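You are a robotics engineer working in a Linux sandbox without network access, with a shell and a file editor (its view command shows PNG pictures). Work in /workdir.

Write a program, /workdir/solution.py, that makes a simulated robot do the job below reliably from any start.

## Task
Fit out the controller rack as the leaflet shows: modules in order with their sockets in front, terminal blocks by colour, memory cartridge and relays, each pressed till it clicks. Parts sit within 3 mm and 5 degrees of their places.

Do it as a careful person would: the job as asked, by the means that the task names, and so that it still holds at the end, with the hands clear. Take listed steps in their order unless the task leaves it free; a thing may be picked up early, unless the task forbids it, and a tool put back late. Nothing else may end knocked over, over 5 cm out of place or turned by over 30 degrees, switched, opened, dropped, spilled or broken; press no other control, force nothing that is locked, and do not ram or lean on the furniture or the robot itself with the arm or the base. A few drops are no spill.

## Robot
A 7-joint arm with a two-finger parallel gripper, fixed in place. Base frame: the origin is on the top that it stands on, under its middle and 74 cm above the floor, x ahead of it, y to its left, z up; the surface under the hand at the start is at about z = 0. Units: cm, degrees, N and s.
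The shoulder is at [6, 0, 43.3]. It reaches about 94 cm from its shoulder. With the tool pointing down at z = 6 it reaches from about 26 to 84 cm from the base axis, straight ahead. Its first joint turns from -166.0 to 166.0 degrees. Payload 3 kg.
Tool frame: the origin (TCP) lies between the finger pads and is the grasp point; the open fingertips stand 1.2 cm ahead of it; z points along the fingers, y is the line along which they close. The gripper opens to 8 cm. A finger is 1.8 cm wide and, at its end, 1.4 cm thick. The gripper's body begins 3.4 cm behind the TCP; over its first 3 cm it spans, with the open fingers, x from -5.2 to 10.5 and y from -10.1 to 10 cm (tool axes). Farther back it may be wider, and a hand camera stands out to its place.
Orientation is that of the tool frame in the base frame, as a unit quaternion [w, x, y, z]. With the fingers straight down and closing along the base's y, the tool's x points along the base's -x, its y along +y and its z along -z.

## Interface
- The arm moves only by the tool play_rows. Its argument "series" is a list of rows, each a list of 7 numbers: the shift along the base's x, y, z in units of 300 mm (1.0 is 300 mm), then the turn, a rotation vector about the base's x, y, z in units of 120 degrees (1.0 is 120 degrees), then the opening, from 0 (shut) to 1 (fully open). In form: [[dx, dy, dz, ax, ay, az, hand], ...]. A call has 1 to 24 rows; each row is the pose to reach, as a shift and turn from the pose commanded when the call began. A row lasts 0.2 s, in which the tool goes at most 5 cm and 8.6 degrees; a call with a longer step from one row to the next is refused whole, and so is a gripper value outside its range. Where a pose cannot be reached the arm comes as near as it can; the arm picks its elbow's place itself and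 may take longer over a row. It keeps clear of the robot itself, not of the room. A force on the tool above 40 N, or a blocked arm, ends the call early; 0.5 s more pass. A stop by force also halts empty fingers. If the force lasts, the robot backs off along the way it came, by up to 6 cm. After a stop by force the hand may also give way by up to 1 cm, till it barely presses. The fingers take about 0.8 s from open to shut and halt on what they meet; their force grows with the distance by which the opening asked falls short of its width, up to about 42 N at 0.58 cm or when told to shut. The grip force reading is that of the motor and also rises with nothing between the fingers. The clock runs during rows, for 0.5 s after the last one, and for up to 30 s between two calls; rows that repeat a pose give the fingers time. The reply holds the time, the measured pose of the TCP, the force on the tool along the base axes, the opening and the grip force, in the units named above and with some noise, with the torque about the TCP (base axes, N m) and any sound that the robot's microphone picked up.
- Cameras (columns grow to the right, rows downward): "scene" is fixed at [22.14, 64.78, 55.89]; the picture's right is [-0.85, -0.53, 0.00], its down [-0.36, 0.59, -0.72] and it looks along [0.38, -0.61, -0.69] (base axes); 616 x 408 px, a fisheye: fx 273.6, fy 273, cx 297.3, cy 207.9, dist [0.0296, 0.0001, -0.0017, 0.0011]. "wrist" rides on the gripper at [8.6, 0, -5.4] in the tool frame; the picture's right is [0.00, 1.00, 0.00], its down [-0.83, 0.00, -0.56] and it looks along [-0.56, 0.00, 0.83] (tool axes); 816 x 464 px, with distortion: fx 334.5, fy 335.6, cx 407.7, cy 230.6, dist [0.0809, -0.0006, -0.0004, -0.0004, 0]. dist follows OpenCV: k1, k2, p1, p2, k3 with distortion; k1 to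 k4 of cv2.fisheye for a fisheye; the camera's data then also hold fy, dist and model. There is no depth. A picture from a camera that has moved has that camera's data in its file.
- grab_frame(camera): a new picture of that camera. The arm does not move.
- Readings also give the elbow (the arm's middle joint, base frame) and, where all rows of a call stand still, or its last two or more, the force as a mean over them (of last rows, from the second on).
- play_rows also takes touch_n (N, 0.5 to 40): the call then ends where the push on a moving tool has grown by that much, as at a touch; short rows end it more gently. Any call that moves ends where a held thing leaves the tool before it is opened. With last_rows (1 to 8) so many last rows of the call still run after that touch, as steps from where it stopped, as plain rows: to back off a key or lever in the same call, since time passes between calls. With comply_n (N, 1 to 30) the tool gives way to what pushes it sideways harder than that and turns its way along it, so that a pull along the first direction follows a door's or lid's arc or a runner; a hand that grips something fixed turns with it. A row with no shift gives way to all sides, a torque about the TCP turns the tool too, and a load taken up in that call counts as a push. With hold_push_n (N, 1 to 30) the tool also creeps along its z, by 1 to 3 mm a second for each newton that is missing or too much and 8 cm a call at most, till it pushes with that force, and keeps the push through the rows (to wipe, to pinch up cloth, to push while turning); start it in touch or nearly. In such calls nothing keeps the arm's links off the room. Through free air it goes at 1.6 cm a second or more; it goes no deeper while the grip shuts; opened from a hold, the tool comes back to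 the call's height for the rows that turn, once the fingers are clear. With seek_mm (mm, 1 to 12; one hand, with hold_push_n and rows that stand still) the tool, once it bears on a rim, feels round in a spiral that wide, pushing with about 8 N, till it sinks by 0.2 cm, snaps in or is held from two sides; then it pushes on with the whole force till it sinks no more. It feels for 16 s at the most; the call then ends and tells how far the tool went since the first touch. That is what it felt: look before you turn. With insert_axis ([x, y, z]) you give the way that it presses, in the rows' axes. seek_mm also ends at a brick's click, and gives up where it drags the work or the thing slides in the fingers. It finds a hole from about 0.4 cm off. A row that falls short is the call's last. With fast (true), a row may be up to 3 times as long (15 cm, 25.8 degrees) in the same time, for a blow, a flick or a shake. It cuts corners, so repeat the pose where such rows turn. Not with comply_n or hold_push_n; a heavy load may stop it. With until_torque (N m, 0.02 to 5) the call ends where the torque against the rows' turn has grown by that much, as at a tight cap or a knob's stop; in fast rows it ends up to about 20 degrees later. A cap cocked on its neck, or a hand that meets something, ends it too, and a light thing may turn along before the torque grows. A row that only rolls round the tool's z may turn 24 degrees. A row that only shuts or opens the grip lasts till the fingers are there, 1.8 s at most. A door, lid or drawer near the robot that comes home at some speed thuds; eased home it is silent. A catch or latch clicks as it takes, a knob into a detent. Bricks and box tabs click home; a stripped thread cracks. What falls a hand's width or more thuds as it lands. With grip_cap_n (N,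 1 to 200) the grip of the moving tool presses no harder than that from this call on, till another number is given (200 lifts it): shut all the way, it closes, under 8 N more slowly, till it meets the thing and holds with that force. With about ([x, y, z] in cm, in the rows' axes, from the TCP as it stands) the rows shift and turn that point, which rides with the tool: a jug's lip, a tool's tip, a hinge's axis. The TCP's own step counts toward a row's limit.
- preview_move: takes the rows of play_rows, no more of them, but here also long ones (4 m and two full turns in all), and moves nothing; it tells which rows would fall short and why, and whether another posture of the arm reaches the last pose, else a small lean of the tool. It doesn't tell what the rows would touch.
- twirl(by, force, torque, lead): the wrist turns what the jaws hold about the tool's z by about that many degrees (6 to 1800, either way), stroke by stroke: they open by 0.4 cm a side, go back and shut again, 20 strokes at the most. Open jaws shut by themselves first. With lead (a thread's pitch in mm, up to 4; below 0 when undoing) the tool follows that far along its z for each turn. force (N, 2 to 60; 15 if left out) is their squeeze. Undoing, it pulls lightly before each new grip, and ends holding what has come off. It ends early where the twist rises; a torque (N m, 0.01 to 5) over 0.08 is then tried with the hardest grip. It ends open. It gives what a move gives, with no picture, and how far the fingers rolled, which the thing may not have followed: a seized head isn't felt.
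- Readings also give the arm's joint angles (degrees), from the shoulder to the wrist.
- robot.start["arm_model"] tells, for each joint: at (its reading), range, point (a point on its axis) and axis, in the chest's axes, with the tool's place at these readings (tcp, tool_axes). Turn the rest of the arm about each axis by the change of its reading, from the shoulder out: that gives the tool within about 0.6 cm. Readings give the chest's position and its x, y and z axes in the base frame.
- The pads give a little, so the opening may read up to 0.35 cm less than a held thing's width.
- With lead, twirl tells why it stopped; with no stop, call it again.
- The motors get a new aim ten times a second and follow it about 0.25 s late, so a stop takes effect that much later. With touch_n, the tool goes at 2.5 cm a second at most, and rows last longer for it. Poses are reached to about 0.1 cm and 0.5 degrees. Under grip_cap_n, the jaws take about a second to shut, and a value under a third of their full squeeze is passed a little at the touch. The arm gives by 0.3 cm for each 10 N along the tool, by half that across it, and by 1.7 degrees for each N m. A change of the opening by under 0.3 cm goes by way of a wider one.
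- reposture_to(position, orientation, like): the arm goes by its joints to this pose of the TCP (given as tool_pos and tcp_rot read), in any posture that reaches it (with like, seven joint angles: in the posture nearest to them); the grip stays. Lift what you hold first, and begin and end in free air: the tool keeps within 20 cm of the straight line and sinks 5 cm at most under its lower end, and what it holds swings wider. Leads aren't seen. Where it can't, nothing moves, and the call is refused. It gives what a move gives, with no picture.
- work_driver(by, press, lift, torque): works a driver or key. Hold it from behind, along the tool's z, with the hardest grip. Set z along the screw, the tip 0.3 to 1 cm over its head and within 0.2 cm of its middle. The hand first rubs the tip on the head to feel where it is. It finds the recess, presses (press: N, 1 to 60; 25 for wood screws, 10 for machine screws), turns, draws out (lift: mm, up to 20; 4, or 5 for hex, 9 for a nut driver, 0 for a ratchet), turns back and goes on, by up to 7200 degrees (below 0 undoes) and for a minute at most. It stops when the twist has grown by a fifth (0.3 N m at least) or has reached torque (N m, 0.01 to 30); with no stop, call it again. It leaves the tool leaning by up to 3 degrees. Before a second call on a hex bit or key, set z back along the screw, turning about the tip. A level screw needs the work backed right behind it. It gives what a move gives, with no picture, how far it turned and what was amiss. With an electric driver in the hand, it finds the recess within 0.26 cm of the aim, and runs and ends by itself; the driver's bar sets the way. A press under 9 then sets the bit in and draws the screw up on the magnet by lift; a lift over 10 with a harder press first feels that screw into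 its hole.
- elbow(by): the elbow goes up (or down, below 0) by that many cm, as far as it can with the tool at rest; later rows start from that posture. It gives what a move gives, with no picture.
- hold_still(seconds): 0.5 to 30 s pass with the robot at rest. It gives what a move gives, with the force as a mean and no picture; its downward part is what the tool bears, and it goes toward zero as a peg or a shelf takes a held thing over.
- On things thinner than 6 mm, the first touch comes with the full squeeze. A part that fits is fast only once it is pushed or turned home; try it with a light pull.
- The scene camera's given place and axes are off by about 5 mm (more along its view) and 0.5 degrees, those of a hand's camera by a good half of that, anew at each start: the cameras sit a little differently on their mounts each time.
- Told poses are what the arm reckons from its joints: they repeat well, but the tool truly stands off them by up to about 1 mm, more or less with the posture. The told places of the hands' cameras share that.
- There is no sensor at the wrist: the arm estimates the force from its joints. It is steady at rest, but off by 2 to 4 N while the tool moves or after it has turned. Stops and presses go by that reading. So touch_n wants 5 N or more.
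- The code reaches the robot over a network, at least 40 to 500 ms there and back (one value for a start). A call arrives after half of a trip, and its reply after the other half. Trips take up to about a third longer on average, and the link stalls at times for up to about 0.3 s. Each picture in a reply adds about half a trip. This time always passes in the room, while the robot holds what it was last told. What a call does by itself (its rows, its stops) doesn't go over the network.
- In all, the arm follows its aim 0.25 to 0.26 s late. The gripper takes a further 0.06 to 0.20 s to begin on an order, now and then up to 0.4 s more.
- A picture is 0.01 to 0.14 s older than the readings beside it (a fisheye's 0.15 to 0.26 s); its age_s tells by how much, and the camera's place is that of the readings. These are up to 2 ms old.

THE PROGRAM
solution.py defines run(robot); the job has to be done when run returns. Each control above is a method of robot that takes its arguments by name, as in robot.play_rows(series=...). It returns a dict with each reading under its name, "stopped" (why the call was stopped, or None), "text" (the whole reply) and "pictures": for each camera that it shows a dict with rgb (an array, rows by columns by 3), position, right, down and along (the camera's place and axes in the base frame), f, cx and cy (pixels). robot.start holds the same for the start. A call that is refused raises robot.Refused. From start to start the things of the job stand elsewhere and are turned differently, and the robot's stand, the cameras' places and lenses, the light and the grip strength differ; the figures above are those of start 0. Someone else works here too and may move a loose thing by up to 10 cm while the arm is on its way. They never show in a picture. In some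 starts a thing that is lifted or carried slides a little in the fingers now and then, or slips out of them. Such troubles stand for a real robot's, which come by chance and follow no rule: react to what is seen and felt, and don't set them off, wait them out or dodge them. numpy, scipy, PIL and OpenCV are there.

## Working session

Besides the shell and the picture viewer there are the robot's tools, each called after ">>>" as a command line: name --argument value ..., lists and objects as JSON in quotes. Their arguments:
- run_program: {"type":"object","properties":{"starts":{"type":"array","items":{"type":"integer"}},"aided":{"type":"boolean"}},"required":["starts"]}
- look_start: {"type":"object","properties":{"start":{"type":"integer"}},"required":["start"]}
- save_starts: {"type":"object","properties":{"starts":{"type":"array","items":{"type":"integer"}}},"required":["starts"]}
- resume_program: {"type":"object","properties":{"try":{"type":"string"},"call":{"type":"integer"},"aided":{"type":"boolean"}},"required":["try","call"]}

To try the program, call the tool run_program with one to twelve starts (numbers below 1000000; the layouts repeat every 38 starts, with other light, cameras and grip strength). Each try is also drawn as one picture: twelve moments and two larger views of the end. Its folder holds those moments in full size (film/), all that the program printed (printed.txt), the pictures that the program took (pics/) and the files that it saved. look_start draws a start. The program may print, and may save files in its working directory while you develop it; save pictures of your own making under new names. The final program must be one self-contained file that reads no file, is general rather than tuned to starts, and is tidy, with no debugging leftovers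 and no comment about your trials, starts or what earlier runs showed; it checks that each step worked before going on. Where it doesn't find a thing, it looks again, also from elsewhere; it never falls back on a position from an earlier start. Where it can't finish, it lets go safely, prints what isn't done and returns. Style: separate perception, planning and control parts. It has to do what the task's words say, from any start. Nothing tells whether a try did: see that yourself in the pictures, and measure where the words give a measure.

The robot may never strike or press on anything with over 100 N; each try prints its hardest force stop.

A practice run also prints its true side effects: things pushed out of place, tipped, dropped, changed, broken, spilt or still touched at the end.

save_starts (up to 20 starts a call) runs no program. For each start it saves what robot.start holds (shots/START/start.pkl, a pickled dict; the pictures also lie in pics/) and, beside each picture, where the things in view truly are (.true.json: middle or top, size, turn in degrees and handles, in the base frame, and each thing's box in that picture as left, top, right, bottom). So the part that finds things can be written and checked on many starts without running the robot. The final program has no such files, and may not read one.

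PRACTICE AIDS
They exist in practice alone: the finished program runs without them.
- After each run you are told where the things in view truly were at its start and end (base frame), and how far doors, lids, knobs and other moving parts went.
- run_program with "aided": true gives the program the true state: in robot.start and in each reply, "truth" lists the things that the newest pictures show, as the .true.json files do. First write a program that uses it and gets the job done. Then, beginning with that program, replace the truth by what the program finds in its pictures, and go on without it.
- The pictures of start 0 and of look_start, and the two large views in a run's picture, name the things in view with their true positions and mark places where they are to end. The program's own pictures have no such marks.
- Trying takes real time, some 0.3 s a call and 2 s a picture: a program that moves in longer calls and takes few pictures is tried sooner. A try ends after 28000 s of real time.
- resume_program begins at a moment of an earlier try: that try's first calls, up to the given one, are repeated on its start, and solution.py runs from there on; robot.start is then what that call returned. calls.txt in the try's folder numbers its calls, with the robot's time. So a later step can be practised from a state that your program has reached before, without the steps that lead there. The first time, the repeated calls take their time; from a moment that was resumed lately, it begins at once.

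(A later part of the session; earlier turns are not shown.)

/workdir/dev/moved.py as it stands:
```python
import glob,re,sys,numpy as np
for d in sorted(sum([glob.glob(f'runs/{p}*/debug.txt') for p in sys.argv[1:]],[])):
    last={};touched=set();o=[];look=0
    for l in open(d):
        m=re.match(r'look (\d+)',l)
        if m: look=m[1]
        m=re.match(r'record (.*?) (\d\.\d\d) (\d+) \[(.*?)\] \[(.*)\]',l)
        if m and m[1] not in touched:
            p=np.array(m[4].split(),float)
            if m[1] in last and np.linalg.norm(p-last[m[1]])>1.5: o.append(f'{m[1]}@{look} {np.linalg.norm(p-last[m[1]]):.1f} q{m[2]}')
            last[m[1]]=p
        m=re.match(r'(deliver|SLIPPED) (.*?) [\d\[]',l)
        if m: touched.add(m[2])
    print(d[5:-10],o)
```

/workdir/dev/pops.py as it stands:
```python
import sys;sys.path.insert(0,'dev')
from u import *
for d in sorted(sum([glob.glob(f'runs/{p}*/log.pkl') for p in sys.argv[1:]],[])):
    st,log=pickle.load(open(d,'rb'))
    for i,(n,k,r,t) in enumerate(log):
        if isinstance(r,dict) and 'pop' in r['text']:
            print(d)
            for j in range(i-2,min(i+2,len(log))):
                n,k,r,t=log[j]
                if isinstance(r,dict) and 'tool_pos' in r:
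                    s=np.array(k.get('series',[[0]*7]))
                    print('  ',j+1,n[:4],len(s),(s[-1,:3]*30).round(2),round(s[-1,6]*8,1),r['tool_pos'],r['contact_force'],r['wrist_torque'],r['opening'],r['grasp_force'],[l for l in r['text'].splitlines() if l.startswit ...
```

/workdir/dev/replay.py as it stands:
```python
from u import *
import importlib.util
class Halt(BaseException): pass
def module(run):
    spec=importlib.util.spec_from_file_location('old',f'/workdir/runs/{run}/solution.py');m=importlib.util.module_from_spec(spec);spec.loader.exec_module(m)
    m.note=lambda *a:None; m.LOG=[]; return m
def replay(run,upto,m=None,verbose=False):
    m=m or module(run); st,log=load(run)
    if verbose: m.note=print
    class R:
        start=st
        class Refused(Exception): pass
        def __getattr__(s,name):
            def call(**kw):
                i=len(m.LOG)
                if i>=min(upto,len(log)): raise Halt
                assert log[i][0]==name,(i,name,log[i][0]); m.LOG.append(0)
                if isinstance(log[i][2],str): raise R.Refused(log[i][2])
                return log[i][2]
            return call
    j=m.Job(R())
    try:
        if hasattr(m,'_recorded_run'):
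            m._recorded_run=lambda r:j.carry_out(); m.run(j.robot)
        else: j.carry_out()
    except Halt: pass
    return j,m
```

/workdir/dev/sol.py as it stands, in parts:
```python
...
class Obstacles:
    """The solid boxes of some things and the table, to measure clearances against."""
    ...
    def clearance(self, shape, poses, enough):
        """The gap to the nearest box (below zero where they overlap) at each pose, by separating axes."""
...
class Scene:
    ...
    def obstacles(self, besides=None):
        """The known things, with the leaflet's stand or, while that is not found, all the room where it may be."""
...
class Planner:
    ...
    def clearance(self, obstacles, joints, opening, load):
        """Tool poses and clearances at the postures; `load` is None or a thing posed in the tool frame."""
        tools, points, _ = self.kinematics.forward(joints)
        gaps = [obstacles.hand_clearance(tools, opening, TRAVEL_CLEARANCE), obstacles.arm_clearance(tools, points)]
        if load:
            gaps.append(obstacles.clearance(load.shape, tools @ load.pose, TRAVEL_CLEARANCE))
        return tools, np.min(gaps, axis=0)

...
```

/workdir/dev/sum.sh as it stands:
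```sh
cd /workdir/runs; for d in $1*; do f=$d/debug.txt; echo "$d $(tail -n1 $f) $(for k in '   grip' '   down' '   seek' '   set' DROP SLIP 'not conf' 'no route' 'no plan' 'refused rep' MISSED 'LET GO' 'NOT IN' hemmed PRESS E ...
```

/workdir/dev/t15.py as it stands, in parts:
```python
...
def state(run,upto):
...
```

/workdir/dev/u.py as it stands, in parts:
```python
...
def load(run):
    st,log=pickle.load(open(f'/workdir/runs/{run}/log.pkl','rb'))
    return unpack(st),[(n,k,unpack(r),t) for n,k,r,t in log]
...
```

>>> run_program --starts '[134,135,136,137,138,140,142,143,144,145,146,147]'

```text
start 134: the program ran to its end; ended at 362 s after 231 calls; force stops 0; side effects: none; picture: runs/020_start134/film.png
truly, at the start (base frame, cm): power supply module middle [45.2, 0.2, 3.1], turned -160.0 degrees; processor module middle [74.3, 34.0, 3.1], turned -174.0 degrees; input module middle [38.0, 6.5, 3.1], turned -147.0 degrees; output module middle [69.3, 28.0, 3.1], turned -124.0 degrees; safety module middle [53.1, 17.8, 3.1], turned -126.0 degrees; red terminal block middle [51.6, 48.1, 1.3], turned -138.0 degrees; blue terminal block middle [63.0, 31.8, 1.3], turned -163.0 degrees; green terminal block middle [30.4, 14.3, 1.3], turned -121.0 degrees; yellow terminal block middle [18.7, 17.3, 1.3], turned -149.0 degrees; memory cartridge middle [59.2, 25.8, 1.4], turned 83.0 degrees; relay middle [59.7, 18.3, 2.1], turned 62.0 degrees; relay middle [50.7, 10.4, 2.1], turned -139.0 degrees; leaflet middle [67.1, 0.9, 13.3], turned -136.0 degrees
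truly, at the end (base frame, cm): power supply module middle [52.6, 32.8, 4.5], turned -135.0 degrees; processor module middle [50.2, 30.4, 4.5], turned -135.0 degrees; input module middle [47.8, 28.0, 4.5], turned -135.0 degrees; output module middle [45.4, 25.6, 4.5], turned -135.0 degrees; safety module middle [43.0, 23.2, 4.5], turned -135.0 degrees; red terminal block middle [51.5, 33.9, 8.2], turned -135.0 degrees; blue terminal block middle [46.7, 29.2, 8.2], turned -135.0 degrees; green terminal block middle [44.3, 26.8, 8.2], turned -135.0 degrees; yellow terminal block middle [41.9, 24.4, 8.2], turned -136.0 degrees; memory cartridge middle [49.1, 31.6, 8.2], turned 45.0 degrees; relay middle [40.3, 20.5, 3.5], turned -135.0 degrees; relay middle [37.3, 17.5, 3.5], turned -135.0 degrees; leaflet middle [67.1, 0.9, 13.3], turned -136.0 degrees
All parts are fitted.

start 135: the program ran to its end; ended at 427 s after 227 calls; force stops 0; side effects: none; picture: runs/020_start135/film.png
truly, at the start (base frame, cm): power supply module middle [39.6, 31.4, 3.1], turned -84.0 degrees; processor module middle [38.7, 75.3, 3.1], turned -105.0 degrees; input module middle [28.6, 31.5, 3.1], turned -71.0 degrees; output module middle [28.6, 73.1, 3.1], turned -97.0 degrees; safety module middle [35.7, 62.0, 3.1], turned -89.0 degrees; red terminal block middle [13.1, 68.4, 1.3], turned -58.0 degrees; blue terminal block middle [22.5, 73.1, 1.3], turned 41.0 degrees; green terminal block middle [14.7, 32.3, 1.3], turned -58.0 degrees; yellow terminal block middle [17.4, 23.8, 1.3], turned -90.0 degrees; memory cartridge middle [36.1, 52.8, 1.4], turned -96.0 degrees; relay middle [39.2, 48.6, 2.1], turned -105.0 degrees; relay middle [37.2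, 41.8, 2.1], turned -109.0 degrees; leaflet middle [56.3, 39.8, 13.3], turned -86.0 degrees
truly, at the end (base frame, cm): power supply module middle [24.0, 60.4, 4.5], turned -90.0 degrees; processor module middle [24.0, 57.0, 4.5], turned -90.0 degrees; input module middle [24.0, 53.6, 4.5], turned -90.0 degrees; output module middle [24.0, 50.2, 4.5], turned -90.0 degrees; safety module middle [24.0, 46.8, 4.5], turned -90.0 degrees; red terminal block middle [22.4, 60.4, 8.2], turned -90.0 degrees; blue terminal block middle [22.4, 53.6, 8.2], turned -90.0 degrees; green terminal block middle [22.4, 50.2, 8.2], turned -90.0 degrees; yellow terminal block middle [22.4, 46.8, 8.2], turned -90.0 degrees; memory cartridge middle [22.4, 57.1, 8.2], turned 90.0 degrees; relay middle [24.0, 43.0, 3.5], turned -90.0 degrees; relay middle [24.0, 38.8, 3.5], turned -90.0 degrees; leaflet middle [56.3, 39.8, 13.3], turned -86.0 degrees
All parts are fitted.

start 136: the program ran to its end; ended at 461 s after 239 calls; force stops 0; side effects: none; picture: runs/020_start136/film.png
truly, at the start (base frame, cm): power supply module middle [41.4, 24.7, 3.1], turned -66.0 degrees; processor module middle [38.9, 72.7, 3.1], turned -80.0 degrees; input module middle [29.0, 26.7, 3.1], turned -83.0 degrees; output module middle [30.3, 69.5, 3.1], turned -79.0 degrees; safety module middle [36.6, 62.6, 3.1], turned -78.0 degrees; red terminal block middle [16.3, 66.1, 1.3], turned 38.0 degrees; blue terminal block middle [31.8, 77.3, 1.3], turned -119.0 degrees; green terminal block middle [20.5, 30.2, 1.3], turned -98.0 degrees; yellow terminal block middle [14.4, 31.1, 1.3], turned -111.0 degrees; memory cartridge middle [33.5, 43.3, 1.4], turned 27.0 degrees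; relay middle [28.6, 34.0, 2.1], turned -68.0 degrees; relay middle [40.5, 37.2, 2.1], turned -94.0 degrees; leaflet middle [57.1, 55.1, 13.3], turned -84.0 degrees
truly, at the end (base frame, cm): power supply module middle [24.0, 60.4, 4.5], turned -90.0 degrees; processor module middle [24.0, 57.0, 4.5], turned -90.0 degrees; input module middle [24.0, 53.6, 4.5], turned -90.0 degrees; output module middle [24.0, 50.2, 4.5], turned -90.0 degrees; safety module middle [24.0, 46.8, 4.5], turned -90.0 degrees; red terminal block middle [22.4, 60.4, 8.2], turned -90.0 degrees; blue terminal block middle [22.4, 53.6, 8.2], turned 90.0 degrees; green terminal block middle [22.4, 50.2, 8.2], turned -90.0 degrees; yellow terminal block middle [22.4, 46.8, 8.2], turned -90.0 degrees; memory cartridge middle [22.4, 57.1, 8.3], turned 90.0 degrees; relay middle [24.0, 43.0, 3.5], turned 89.0 degrees; relay middle [24.0, 38.8, 3.5], turned -90.0 degrees; leaflet middle [57.1, 55.1, 13.3], turned -84.0 degrees
All parts are fitted.

start 137: the program ran to its end; ended at 341 s after 218 calls; force stops 0; side effects: none; picture: runs/020_start137/film.png
truly, at the start (base frame, cm): power supply module middle [11.0, -28.6, 3.1], turned 157.0 degrees; processor module middle [65.4, -38.4, 3.1], turned 152.0 degrees; input module middle [19.0, -31.3, 3.1], turned -173.0 degrees; output module middle [51.1, -35.7, 3.1], turned -146.0 degrees; safety module middle [44.5, -32.0, 3.1], turned 175.0 degrees; red terminal block middle [58.7, -10.8, 1.3], turned 172.0 degrees; blue terminal block middle [66.0, -16.4, 1.3], turned -153.0 degrees; green terminal block middle [21.8, -5.3, 1.3], turned 157.0 degrees; yellow terminal block middle [27.4, -6.6, 1.3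], turned 69.0 degrees; memory cartridge middle [31.3, -26.9, 1.4], turned 173.0 degrees; relay middle [38.5, -34.5, 2.1], turned 166.0 degrees; relay middle [27.1, -30.2, 2.1], turned 178.0 degrees; leaflet middle [49.6, -53.3, 13.3], turned 180.0 degrees
truly, at the end (base frame, cm): power supply module middle [50.4, -19.0, 4.5], turned -180.0 degrees; processor module middle [47.0, -19.0, 4.5], turned -180.0 degrees; input module middle [43.6, -19.0, 4.5], turned -180.0 degrees; output module middle [40.2, -19.0, 4.5], turned 180.0 degrees; safety module middle [36.8, -19.0, 4.5], turned -180.0 degrees; red terminal block middle [50.4, -17.4, 8.2], turned -180.0 degrees; blue terminal block middle [43.6, -17.4, 8.2], turned -180.0 degrees; green terminal block middle [40.2, -17.4, 8.2], turned -180.0 degrees; yellow terminal block middle [36.8, -17.4, 8.2], turned 0.0 degrees; memory cartridge middle [47.1, -17.4, 8.2], turned -180.0 degrees; relay middle [28.8, -19.0, 3.5], turned 180.0 degrees; relay middle [33.0, -19.0, 3.5], turned 0.0 degrees; leaflet middle [49.6, -53.3, 13.3], turned 180.0 degrees
All parts are fitted.

start 138: the program ran to its end; ended at 437 s after 261 calls; force stops 0; side effects: none; picture: runs/020_start138/film.png
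truly, at the start (base frame, cm): power supply module middle [39.3, -7.6, 3.1], turned -106.0 degrees; processor module middle [76.2, 30.5, 3.1], turned -130.0 degrees; input module middle [42.7, 3.6, 3.1], turned -129.0 degrees; output module middle [74.5, 22.7, 3.1], turned -148.0 degrees; safety module middle [69.0, 19.1, 3.1], turned 23.0 degrees; red terminal block middle [52.5, 30.3, 1.3], turned -119.0 degrees; blue terminal block middle [62.8, 32.8, 1.3], turned 144.0 degrees; green terminal block middle [39.8, 9.3, 1.3], turned -121.0 degrees; yellow terminal block middle [35.9, 3.3, 1.3], turned -142.0 degrees; memory cartridge middle [62.1, 17.1, 1.4], turned -171.0 degrees; relay middle [64.7, 9.6, 2.1], turned 137.0 degrees; relay middle [53.5, 0.1, 2.1], turned 163.0 degrees; leaflet middle [67.7, -8.5, 13.3], turned -140.0 degrees
truly, at the end (base frame, cm): power supply module middle [59.7, 25.8, 4.5], turned -135.0 degrees; processor module middle [57.3, 23.4, 4.5], turned -135.0 degrees; input module middle [54.9, 21.0, 4.5], turned -135.0 degrees; output module middle [52.5, 18.6, 4.5], turned -135.0 degrees; safety module middle [50.1, 16.2, 4.5], turned -135.0 degrees; red terminal block middle [58.5, 27.0, 8.2], turned -135.0 degrees; blue terminal block middle [53.7, 22.1, 8.2], turned 45.0 degrees; green terminal block middle [51.4, 19.7, 8.2], turned -135.0 degrees; yellow terminal block middle [49.0, 17.3, 8.2], turned -135.0 degrees; memory cartridge middle [56.2, 24.5, 8.3], turned -135.0 degrees; relay middle [44.4, 10.5, 3.5], turned -135.0 degrees; relay middle [47.4, 13.5, 3.5], turned -135.0 degrees; leaflet middle [67.7, -8.6, 13.3], turned -140.0 degrees
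All parts are fitted.

start 140: the program ran to its end; ended at 546 s after 289 calls; force stops 1, the hardest at 40 N; side effects: none; picture: runs/020_start140/film.png
truly, at the start (base frame, cm): power supply module middle [43.3, 26.6, 3.1], turned -89.0 degrees; processor module middle [31.6, 79.7, 3.1], turned -88.0 degrees; input module middle [28.4, 30.3, 3.1], turned -82.0 degrees; output module middle [28.4, 70.8, 3.1], turned -81.0 degrees; safety module middle [37.9, 67.0, 3.1], turned 6.0 degrees; red terminal block middle [17.2, 57.8, 1.3], turned -79.0 degrees; blue terminal block middle [20.1, 72.5, 1.3], turned 6.0 degrees; green terminal block middle [11.1, 31.7, 1.3], turned -99.0 degrees; yellow terminal block middle [25.4, 21.8, 1.3], turned -58.0 degrees; memory cartridge middle [37.9, 54.6, 1.4], turned -74.0 degrees; relay middle [38.1, 47.4, 2.1], turned 163.0 degrees; relay middle [37.1, 38.3, 2.1], turned -74.0 degrees; leaflet middle [52.3, 61.7, 13.3], turned -87.0 degrees
truly, at the end (base frame, cm): power supply module middle [24.0, 60.4, 4.5], turned -90.0 degrees; processor module middle [24.0, 57.0, 4.5], turned -90.0 degrees; input module middle [24.0, 53.6, 4.6], turned -90.0 degrees; output module middle [24.0, 50.2, 4.5], turned -90.0 degrees; safety module middle [24.0, 46.8, 4.5], turned -90.0 degrees; red terminal block middle [22.4, 60.4, 8.2], turned -90.0 degrees; blue terminal block middle [22.5, 53.6, 8.2], turned -89.0 degrees; green terminal block middle [22.4, 50.3, 8.2], turned -90.0 degrees; yellow terminal block middle [22.4, 46.9, 8.2], turned 90.0 degrees; memory cartridge middle [22.4, 57.1, 8.3], turned 90.0 degrees; relay middle [24.0, 43.0, 3.5], turned 90.0 degrees; relay middle [24.0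, 38.8, 3.5], turned 90.0 degrees; leaflet middle [52.3, 61.7, 13.3], turned -87.0 degrees
All parts are fitted.

start 142: the program ran to its end; ended at 420 s after 221 calls; force stops 0; side effects: none; picture: runs/020_start142/film.png
truly, at the start (base frame, cm): power supply module middle [39.5, 20.8, 3.1], turned 25.0 degrees; processor module middle [34.7, 78.8, 3.1], turned -121.0 degrees; input module middle [30.7, 26.1, 3.1], turned -79.0 degrees; output module middle [26.5, 72.5, 3.1], turned -77.0 degrees; safety module middle [36.3, 61.9, 3.1], turned 81.0 degrees; red terminal block middle [20.3, 67.3, 1.3], turned -123.0 degrees; blue terminal block middle [11.2, 78.5, 1.3], turned -58.0 degrees; green terminal block middle [22.0, 34.2, 1.3], turned -125.0 degrees; yellow terminal block middle [22.7, 29.3, 1.3], turned -56.0 degrees; memory cartridge middle [34.9, 56.6, 1.4], turned -25.0 degrees; relay middle [31.1, 41.4, 2.1], turned -81.0 degrees; relay middle [36.7, 33.8, 2.1], turned -73.0 degrees
truly, at the end (base frame, cm): power supply module middle [24.0, 60.4, 4.5], turned -90.0 degrees; processor module middle [24.0, 57.0, 4.5], turned -90.0 degrees; input module middle [24.0, 53.6, 4.5], turned -90.0 degrees; output module middle [24.0, 50.2, 4.5], turned -90.0 degrees; safety module middle [24.0, 46.8, 4.5], turned -90.0 degrees; red terminal block middle [22.4, 60.4, 8.2], turned -90.0 degrees; blue terminal block middle [22.4, 53.6, 8.2], turned 90.0 degrees; green terminal block middle [22.4, 50.2, 8.2], turned 90.0 degrees; yellow terminal block middle [22.4, 46.8, 8.2], turned -90.0 degrees; memory cartridge middle [22.4, 57.0, 8.3], turned -90.0 degrees; relay middle [24.0, 43.0, 3.5], turned -90.0 degrees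; relay middle [24.0, 38.8, 3.5], turned 90.0 degrees; leaflet middle [51.5, 49.6, 13.3], turned -92.0 degrees
All parts are fitted.

start 143: the program ran to its end; ended at 343 s after 217 calls; force stops 0; side effects: none; picture: runs/020_start143/film.png
truly, at the start (base frame, cm): power supply module middle [31.1, 0.4, 3.1], turned -84.0 degrees; processor module middle [69.2, 46.4, 3.1], turned -100.0 degrees; input module middle [38.4, 6.0, 3.1], turned -134.0 degrees; output module middle [70.0, 25.5, 3.1], turned -124.0 degrees; safety module middle [64.5, 19.0, 3.1], turned -140.0 degrees; red terminal block middle [58.7, 40.2, 1.3], turned 54.0 degrees; blue terminal block middle [73.6, 35.8, 1.3], turned 127.0 degrees; green terminal block middle [28.5, 12.2, 1.3], turned -141.0 degrees; yellow terminal block middle [24.7, 9.1, 1.3], turned -148.0 degrees; memory cartridge middle [57.8, 12.2, 1.4], turned -18.0 degrees; relay middle [53.5, 10.1, 2.1], turned -158.0 degrees; relay middle [47.2, 4.3, 2.1], turned -141.0 degrees; leaflet middle [72.4, 4.2, 13.3], turned -138.0 degrees
truly, at the end (base frame, cm): power supply module middle [56.1, 29.3, 4.5], turned -135.0 degrees; processor module middle [53.7, 26.9, 4.5], turned -135.0 degrees; input module middle [51.3, 24.5, 4.5], turned -135.0 degrees; output module middle [48.9, 22.1, 4.5], turned -135.0 degrees; safety module middle [46.5, 19.7, 4.5], turned -135.0 degrees; red terminal block middle [55.0, 30.4, 8.2], turned 45.0 degrees; blue terminal block middle [50.2, 25.6, 8.2], turned 45.0 degrees; green terminal block middle [47.8, 23.2, 8.2], turned -135.0 degrees; yellow terminal block middle [45.4, 20.8, 8.2], turned -135.0 degrees; memory cartridge middle [52.6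, 28.1, 8.2], turned -135.0 degrees; relay middle [43.9, 17.0, 3.5], turned -135.0 degrees; relay middle [40.9, 14.0, 3.5], turned -135.0 degrees; leaflet middle [72.4, 4.2, 13.3], turned -138.0 degrees
All parts are fitted.

start 144: the program ran to its end; ended at 366 s after 218 calls; force stops 0; side effects: none; picture: runs/020_start144/film.png
truly, at the start (base frame, cm): power supply module middle [41.7, 22.7, 3.1], turned -113.0 degrees; processor module middle [27.6, 80.3, 3.1], turned -112.0 degrees; input module middle [35.5, 31.4, 3.1], turned -165.0 degrees; output module middle [32.3, 73.1, 3.1], turned -99.0 degrees; safety module middle [34.1, 61.7, 3.1], turned -101.0 degrees; red terminal block middle [14.3, 60.1, 1.3], turned -119.0 degrees; blue terminal block middle [21.3, 70.7, 1.3], turned -125.0 degrees; green terminal block middle [29.7, 32.7, 1.3], turned -110.0 degrees; yellow terminal block middle [21.3, 33.4, 1.3], turned -66.0 degrees; memory cartridge middle [34.5, 56.6, 1.4], turned 142.0 degrees; relay middle [36.2, 47.0, 2.1], turned -69.0 degrees; relay middle [32.1, 39.8, 2.1], turned -85.0 degrees; leaflet middle [53.5, 51.6, 13.3], turned -80.0 degrees
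truly, at the end (base frame, cm): power supply module middle [24.0, 60.4, 4.5], turned -90.0 degrees; processor module middle [24.0, 57.0, 4.5], turned -90.0 degrees; input module middle [24.0, 53.6, 4.5], turned -90.0 degrees; output module middle [24.0, 50.2, 4.5], turned -90.0 degrees; safety module middle [24.0, 46.8, 4.5], turned -90.0 degrees; red terminal block middle [22.4, 60.4, 8.2], turned -90.0 degrees; blue terminal block middle [22.4, 53.6, 8.2], turned 90.0 degrees; green terminal block middle [22.4, 50.2, 8.2], turned -89.0 degrees; yellow terminal block middle [22.4, 46.8, 8.2], turned -90.0 degrees; memory cartridge middle [22.4, 57.1, 8.3], turned -90.0 degrees; relay middle [24.0, 38.8, 3.5], turned -90.0 degrees; relay middle [24.0, 43.0, 3.5], turned 90.0 degrees; leaflet middle [53.5, 51.6, 13.3], turned -80.0 degrees
All parts are fitted.

start 145: the program ran to its end; ended at 400 s after 234 calls; force stops 0; side effects: none; picture: runs/020_start145/film.png
truly, at the start (base frame, cm): power supply module middle [15.2, -25.3, 3.1], turned 159.0 degrees; processor module middle [69.2, -38.2, 3.1], turned -167.0 degrees; input module middle [26.0, -24.6, 3.1], turned 47.0 degrees; output module middle [67.9, -29.9, 3.1], turned -57.0 degrees; safety module middle [55.8, -30.8, 3.1], turned 160.0 degrees; red terminal block middle [62.0, -27.1, 1.3], turned 101.0 degrees; blue terminal block middle [66.2, -9.8, 1.3], turned 161.0 degrees; green terminal block middle [34.6, -27.9, 1.3], turned -173.0 degrees; yellow terminal block middle [25.4, -5.2, 1.3], turned -172.0 degrees; memory cartridge middle [45.2, -35.3, 1.4], turned -89.0 degrees; relay middle [42.8, -30.3, 2.1], turned 179.0 degrees; relay middle [41.2, -25.3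, 2.1], turned 173.0 degrees
truly, at the end (base frame, cm): power supply module middle [55.4, -19.0, 4.5], turned 180.0 degrees; processor module middle [52.0, -19.0, 4.5], turned -180.0 degrees; input module middle [48.6, -19.0, 4.5], turned -180.0 degrees; output module middle [45.2, -19.0, 4.5], turned 180.0 degrees; safety module middle [41.8, -19.0, 4.5], turned 180.0 degrees; red terminal block middle [55.4, -17.4, 8.2], turned 0.0 degrees; blue terminal block middle [48.6, -17.4, 8.2], turned 180.0 degrees; green terminal block middle [45.2, -17.4, 8.2], turned 180.0 degrees; yellow terminal block middle [41.8, -17.4, 8.2], turned 180.0 degrees; memory cartridge middle [52.0, -17.4, 8.2], turned 0.0 degrees; relay middle [33.8, -19.0, 3.5], turned -180.0 degrees; relay middle [38.0, -19.0, 3.5], turned 0.0 degrees; leaflet middle [31.9, -51.9, 13.3], turned 178.0 degrees
All parts are fitted.

start 146: the program ran to its end; ended at 500 s after 276 calls; force stops 0; side effects: none; picture: runs/020_start146/film.png
truly, at the start (base frame, cm): power supply module middle [40.1, 31.1, 3.1], turned -110.0 degrees; processor module middle [35.9, 77.6, 3.1], turned -68.0 degrees; input module middle [27.0, 32.5, 3.1], turned -88.0 degrees; output module middle [37.8, 70.0, 3.1], turned -104.0 degrees; safety module middle [33.3, 63.8, 3.1], turned -92.0 degrees; red terminal block middle [15.1, 69.7, 1.3], turned -29.0 degrees; blue terminal block middle [20.9, 65.8, 1.3], turned -58.0 degrees; green terminal block middle [11.0, 30.6, 1.3], turned -93.0 degrees; yellow terminal block middle [16.9, 31.7, 1.3], turned -99.0 degrees; memory cartridge middle [34.1, 50.9, 1.4], turned 39.0 degrees; relay middle [35.2, 43.4, 2.1], turned -127.0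 degrees; relay middle [35.1, 38.1, 2.1], turned -118.0 degrees
truly, at the end (base frame, cm): power supply module middle [24.0, 60.4, 4.5], turned -90.0 degrees; processor module middle [24.0, 57.0, 4.5], turned -90.0 degrees; input module middle [24.0, 53.6, 4.5], turned -90.0 degrees; output module middle [24.0, 50.2, 4.5], turned -90.0 degrees; safety module middle [24.0, 46.8, 4.5], turned -90.0 degrees; red terminal block middle [22.4, 60.4, 8.2], turned -90.0 degrees; blue terminal block middle [22.4, 53.7, 8.2], turned -90.0 degrees; green terminal block middle [22.4, 50.2, 8.2], turned -90.0 degrees; yellow terminal block middle [22.4, 46.8, 8.2], turned -90.0 degrees; memory cartridge middle [22.4, 57.0, 8.2], turned -90.0 degrees; relay middle [24.0, 43.0, 3.5], turned 90.0 degrees; relay middle [24.0, 38.8, 3.5], turned -90.0 degrees; leaflet middle [56.0, 59.6, 13.3], turned -93.0 degrees
All parts are fitted.

start 147: the program ran to its end; ended at 364 s after 217 calls; force stops 0; side effects: none; picture: runs/020_start147/film.png
truly, at the start (base frame, cm): power supply module middle [38.5, 24.0, 3.1], turned -111.0 degrees; processor module middle [34.6, 76.2, 3.1], turned -108.0 degrees; input module middle [26.8, 28.0, 3.1], turned 18.0 degrees; output module middle [26.7, 66.7, 3.1], turned -82.0 degrees; safety module middle [33.9, 62.8, 3.1], turned 9.0 degrees; green terminal block middle [9.4, 39.5, 1.3], turned -112.0 degrees; yellow terminal block middle [15.2, 34.3, 1.3], turned 99.0 degrees; memory cartridge middle [33.3, 49.8, 1.4], turned 3.0 degrees; relay middle [31.8, 43.9, 2.1], turned -84.0 degrees; relay middle [33.6, 36.5, 2.1], turned 163.0 degrees; leaflet middle [52.6, 60.4, 13.3], turned -80.0 degrees
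truly, at the end (base frame, cm): power supply module middle [24.0, 60.4, 4.5], turned -90.0 degrees; processor module middle [24.0, 57.1, 4.5], turned -90.0 degrees; input module middle [24.0, 53.6, 4.5], turned -90.0 degrees; output module middle [24.0, 50.2, 4.5], turned -90.0 degrees; safety module middle [24.0, 46.8, 4.5], turned -90.0 degrees; red terminal block middle [22.4, 60.5, 8.2], turned -89.0 degrees; blue terminal block middle [22.4, 53.6, 8.2], turned -90.0 degrees; green terminal block middle [22.4, 50.3, 8.2], turned 90.0 degrees; yellow terminal block middle [22.4, 46.8, 8.2], turned 90.0 degrees; memory cartridge middle [22.4, 57.2, 8.3], turned -90.0 degrees; relay middle [24.0, 43.0, 3.5], turned -90.0 degrees; relay middle [24.0, 38.8, 3.5], turned -90.0 degrees; leaflet middle [52.6, 60.4, 13.3], turned -80.0 degrees
All parts are fitted.
```

```bash
cd /workdir; cp solution.py dev/solution_020.py; sh dev/sum.sh 020; python3 dev/pops.py 020; python3 dev/moved.py 020; grep -n -B12 -A12 "40 N\|above\|force" runs/020_start140/debug.txt | cut -c1-190 | head -80
```

```text
020_start134 real 432 cpu 32 calls 231 grip=13 down=12 seek=1 set=1 
020_start135 real 470 cpu 30 calls 227 grip=13 down=12 set=1 
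020_start136 real 527 cpu 37 calls 239 grip=13 down=12 SLIP=1 
020_start137 real 428 cpu 31 calls 218 grip=12 down=12 
020_start138 real 514 cpu 53 calls 261 grip=15 down=12 set=2 SLIP=1 hemmed=1 
020_start140 real 614 cpu 42 calls 289 grip=14 down=14 set=2 PRESS=4 heard: pop=1 limit=1 
020_start142 real 494 cpu 34 calls 221 grip=12 down=12 seek=1 
020_start143 real 413 cpu 29 calls 217 grip=12 down=12 
020_start144 real 441 cpu 30 calls 218 grip=12 down=12 
020_start145 real 454 cpu 37 calls 234 grip=13 down=12 set=1 
020_start146 real 574 cpu 37 calls 276 grip=14 down=14 seek=1 set=1 SLIP=1 refused rep=1 
020_start147 real 459 cpu 35 calls 217 grip=12 down=12 
runs/020_start140/log.pkl
   177 play 4 [0.   0.   5.56] 0.0 [22.43, 46.74, 14.23] [-1.2, 0.3, -1.4] [0.01, -0.24, 0.05] 1.43 33.1 []
   178 repo 1 [0 0 0] 0 [14.76, 49.21, 18.23] [0.4, 0.4, -0.4] [0.1, -0.15, 0.15] 1.43 32.6 []
   179 repo 1 [0 0 0] 0 [10.86, 51.77, 9.2] [-1.2, -0.9, 0.3] [0.0, -0.46, 0.09] 1.43 32.7 ['heard: pop']
   180 repo 1 [0 0 0] 0 [11.29, 56.76, 13.19] [-1.4, -1.0, -1.1] [0.17, -0.38, 0.06] 1.43 33.1 []
020_start134 []
020_start135 []
020_start136 []
020_start137 ['input module@20 6.1 q1.74']
020_start138 []
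020_start140 ['yellow terminal block@18 45.5 q1.61']
020_start142 []
020_start143 []
020_start144 []
020_start145 []
020_start146 []
020_start147 ['green terminal block@18 32.4 q1.62']
124-   down [ 0.   -0.02  0.26] [-0.6 -2.4  7. ] 0
125-   push [ 0.02 -0.07  0.11] [-2.4 -3.9 12.4] 0
126-   push [ 0.01 -0.07  0.09] [-2.  -6.7 19.7] 0
127-deliver yellow terminal block 3.0 True [22.47 46.66 13.24] [ 55.  32.   6. 146. -26. -23.  -5.]
128-look 172 [22.51 46.7  13.25]
129-  slid? 1.67 1.65 0.02 1.02
130-  in hand 1.82 [ 0.01  0.   -0.03] [-0.01 -0.01  0.01]
131-  rack 0.87 [-0.1  -0.03  0.  ]
132-   down [0.01 0.03 0.32] [-1.3 -1.9  6.5] 0
133-   push [0.02 0.06 0.28] [-2.7 -2.4 16.4] 0
134-   push [0.01 0.09 0.23] [-3.3 -4.3 23.4] 0
135-deliver yellow terminal block 9.5 False [ 6.06 50.25  4.61] [  90.   47.   -0.  110.   -0.   50. -180.]
136:   [179 reposture_to: heard: pop | stops so far: 1, the hardest at 40 N | stopped: the force on the tool passed its limit at 40 N (the readings are from after the stop); reset]
137-swing short [ 6.06 50.25  4.61] [10.86 51.77  9.2 ]
138-deliver yellow terminal block 9.2 False [ 6.19 53.2   4.61] [  84.   48.    2.  108.   22.   47. -158.]
139:   [180 reposture_to: stops so far: 1, the hardest at 40 N]
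140:   [181 reposture_to: stops so far: 1, the hardest at 40 N]
141:   [182 hold_still: stops so far: 1, the hardest at 40 N]
142-look 183 [ 6.22 53.21  4.58]
143-  slid? 1.48 1.64 0.13 3.24
144-  in hand 1.64 [ 0.01 -0.01  0.02] [-0.07 -3.27  0.02]
145-deliver yellow terminal block 8.5 False [ 6.06 53.25  4.63] [  90.   49.    0.  105.    0.   49. -180.]
146:   [184 reposture_to: stops so far: 1, the hardest at 40 N]
147:   [185 hold_still: stops so far: 1, the hardest at 40 N]
148-look 186 [ 6.07 53.23  4.61]
149-  slid? 1.57 1.58 0.08 3.4
150-  in hand 1.72 [-0.  0.  0.] [0.   0.03 0.01]
151:   [187 play_rows: stops so far: 1, the hardest at 40 N | row 10: touch]
152-   set [-0.02 -0.    0.09] [-1.8  0.4  2.1]
153:   [188 play_rows: stops so far: 1, the hardest at 40 N]
154:   [189 play_rows: stops so far: 1, the hardest at 40 N]
155:   [190 reposture_to: stops so far: 1, the hardest at 40 N]
156:   [191 play_rows: stops so far: 1, the hardest at 40 N]
157:   [192 hold_still: stops so far: 1, the hardest at 40 N]
158-look 193 [23.14 48.71 23.27]
159-  check power supply module 0.66 0.76  0.02 0.1
160-  check processor module 0.64 0.91  0.05 0.2
161-  check input module 0.61 0.92  0.11 0.5
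162-  check output module 0.62 0.92  0.08 0.6
163-  check safety module 0.71 0.95  0.08 1.0
164-  check red terminal block 0.85 0.80  0.03 0.3
165-  check blue terminal block 0.41 0.87  0.19 0.8
166-  check green terminal block 0.61 0.93  0.10 0.2
167:   [194 play_rows: stops so far: 1, the hardest at 40 N]
168:   [195 reposture_to: stops so far: 1, the hardest at 40 N]
169:   [196 play_rows: stops so far: 1, the hardest at 40 N | row 14: touch]
170-   PRESS green terminal block [-0.01  0.1  -0.01] [ 1.1 -0.7  0.2]
171:   [197 play_rows: stops so far: 1, the hardest at 40 N]
172:   [198 reposture_to: stops so far: 1, the hardest at 40 N]
173:   [199 play_rows: stops so far: 1, the hardest at 40 N | row 15: touch]
174-   PRESS safety module [0.02 0.05 0.08] [ 0.8 -0.9  2. ]
175:   [200 play_rows: stops so far: 1, the hardest at 40 N]
176:   [201 reposture_to: stops so far: 1, the hardest at 40 N]
177:   [202 play_rows: stops so far: 1, the hardest at 40 N | row 15: touch]
178-   PRESS output module [0.03 0.07 0.1 ] [-0.5  1.2  0.4]
179:   [203 play_rows: stops so far: 1, the hardest at 40 N]
180:   [204 reposture_to: stops so far: 1, the hardest at 40 N]
181:   [205 play_rows: heard: snap | stops so far: 1, the hardest at 40 N | row 14: touch]
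182-   PRESS blue terminal block [-0.03 -0.    0.03] [-1.3 -0.1  1.7]
183:   [206 play_rows: stops so far: 1, the hardest at 40 N]
184-plan yellow terminal block 1.1 True [0.  0.  2.4] [ 0. -1.  0.] [ 0.  0. -1.] 2.5 [ 90.  37.   0. 127.   0.  16.  -0.]
185:   [207 reposture_to: stops so far: 1, the hardest at 40 N]
186:   [208 play_rows: stops so far: 1, the hardest at 40 N]
187:   [209 hold_still: stops so far: 1, the hardest at 40 N]
188-look 210 [ 6.11 53.08  8.  ]
189-plan yellow terminal block 1.0 True [0.  0.  2.4] [ 0. -1.  0.] [ 0.  0. -1.] 2.5 [ 90.  37.   0. 127.   0.  16.  -0.]
190:   [211 play_rows: stops so far: 1, the hardest at 40 N]
191:   [212 play_rows: stops so far: 1, the hardest at 40 N]
192-   grip 1.43 1.50 [0.04 0.03 0.04] [-1.7 -0.1  0.9]
193:   [213 play_rows: stops so far: 1, the hardest at 40 N]
194-deliver yellow terminal block 0.9 True [22.47 46.9  13.26] [ 71.  26.   0. 136.   0.  17. -20.]
195:   [214 reposture_to: stops so far: 1, the hardest at 40 N]
196:   [215 hold_still: stops so far: 1, the hardest at 40 N]
197-look 216 [22.45 46.92 13.25]
198-  in hand 1.70 [ 0.02  0.01 -0.  ] [ 0.04 -0.35 -0.04]
199-  rack 0.91 [-0.04 -0.05  0.03]
200:   [217 play_rows: stops so far: 1, the hardest at 40 N]
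201:   [218 play_rows: stops so far: 1, the hardest at 40 N]
202-   down [0.02 0.03 0.  ] [ 0.7  0.2 -0.9] 0
203:   [219 play_rows: heard: snap | stops so far: 1, the hardest at 40 N]
```

```bash
cd /workdir && sed -n 112,128p runs/020_start140/debug.txt | cut -c1-170; cat > dev/t20.py <<'E'
from t15 import *
from sol import *
run='020_start140'; st,log=load(run); j=state(run,172)
for c in range(176,181): print(c+1,log[c][0],np.round(log[c][1].get('like',[]),0),log[c][2]['joint angles'],log[c][2]['time_s'])
a=np.array(log[177][2]['joint angles']); b=np.array(log[178][1]['like']); s=np.array(log[178][2]['joint angles'])
print((s-a)/(b-a))
ob=Obstacles(j.scene.obstacles(j.scene.parts[8]))
T,g=j.planner.clearance(ob,np.linspace(a,b,21),1.4,None); print(np.c_[np.linspace(0,1,21),T[:,:3,3],g])
print(j.planner.clearance(ob,s[None],1.4,None))
E
python3 dev/t20.py
```

```text
look 155 [26.17 20.51  7.77]
plan yellow terminal block 3.6 True [-0.08  0.    2.39] [0. 1. 0.] [ 0.28  0.   -0.96] 2.5 [ 15.  33.   6. 165. -43. -18. -60.]
   grip 1.43 1.50 [-0.03 -0.02 -0.02] [ 0.3 -0.6  0.7]
deliver yellow terminal block 1.7 True [22.47 46.79 13.19] [ 52.  29.  11. 143. -27.  -5.  -2.]
look 161 [22.46 46.8  13.16]
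  slid? 1.52 1.70 0.21 11.01
  in hand 1.70 [-0.12  0.    0.13] [-0.02 10.92  0.01]
deliver yellow terminal block 3.1 True [22.47 46.62 13.25] [ 55.  32.   6. 146. -26. -23.  -5.]
look 164 [22.45 46.61 13.27]
  slid? 1.67 1.65 0.07 0.41
  in hand 1.82 [ 0.03  0.   -0.02] [ 0.01  0.02 -0.  ]
  rack 0.89 [-0.04 -0.04 -0.01]
   down [ 0.   -0.02  0.26] [-0.6 -2.4  7. ] 0
   push [ 0.02 -0.07  0.11] [-2.4 -3.9 12.4] 0
   push [ 0.01 -0.07  0.09] [-2.  -6.7 19.7] 0
deliver yellow terminal block 3.0 True [22.47 46.66 13.24] [ 55.  32.   6. 146. -26. -23.  -5.]
look 172 [22.51 46.7  13.25]
177 play_rows [] [54.1, 30.2, 7.2, 146.5, -26.3, -21.9, -3.7] 328.9
178 reposture_to [ 67.  22.   7. 150. -15. -18.  -1.] [67.9, 22.0, 6.8, 149.7, -15.0, -17.8, -0.7] 330.6
179 reposture_to [  90.   47.   -0.  110.   -0.   50. -180.] [47.9, 42.4, 29.7, 123.5, 8.3, 29.5, -123.2] 334.5
180 reposture_to [  50.   42.   30.  115.    8.   38. -120.] [49.5, 41.8, 30.3, 114.8, 7.3, 37.9, -119.5] 335.9
181 reposture_to [  84.   48.    2.  108.   22.   47. -158.] [86.6, 48.2, -0.9, 107.1, 24.0, 48.4, -159.0] 338.0
[-0.908  0.822 -3.366  0.652  1.558  0.694  0.683]
[[ 0.    14.788 49.246 18.229  2.   ]
 [ 0.05  14.654 49.676 17.202  2.   ]
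 [ 0.1   14.488 50.058 16.202  2.   ]
 [ 0.15  14.29  50.395 15.231  2.   ]
 [ 0.2   14.06  50.688 14.291  2.   ]
 [ 0.25  13.797 50.936 13.383  2.   ]
 [ 0.3   13.5   51.141 12.51   2.   ]
 [ 0.35  13.171 51.305 11.673  2.   ]
 [ 0.4   12.81  51.428 10.874  2.   ]
 [ 0.45  12.415 51.513 10.113  2.   ]
 [ 0.5   11.988 51.559  9.392  2.   ]
 [ 0.55  11.529 51.569  8.714  2.   ]
 [ 0.6   11.039 51.544  8.077  2.   ]
 [ 0.65  10.517 51.485  7.484  2.   ]
 [ 0.7    9.965 51.394  6.936  2.   ]
 [ 0.75   9.383 51.272  6.433  2.   ]
 [ 0.8    8.772 51.121  5.975  2.   ]
 [ 0.85   8.133 50.941  5.564  2.   ]
 [ 0.9    7.467 50.735  5.199  2.   ]
 [ 0.95   6.775 50.503  4.881  2.   ]
 [ 1.     6.058 50.247  4.611  2.   ]]
(array([[[ 0.889,  0.141, -0.436, 10.827],
        [ 0.131, -0.99 , -0.052, 51.722],
        [-0.439, -0.011, -0.899,  9.171],
        [ 0.   ,  0.   ,  0.   ,  1.   ]]]), array([-0.195]))
```

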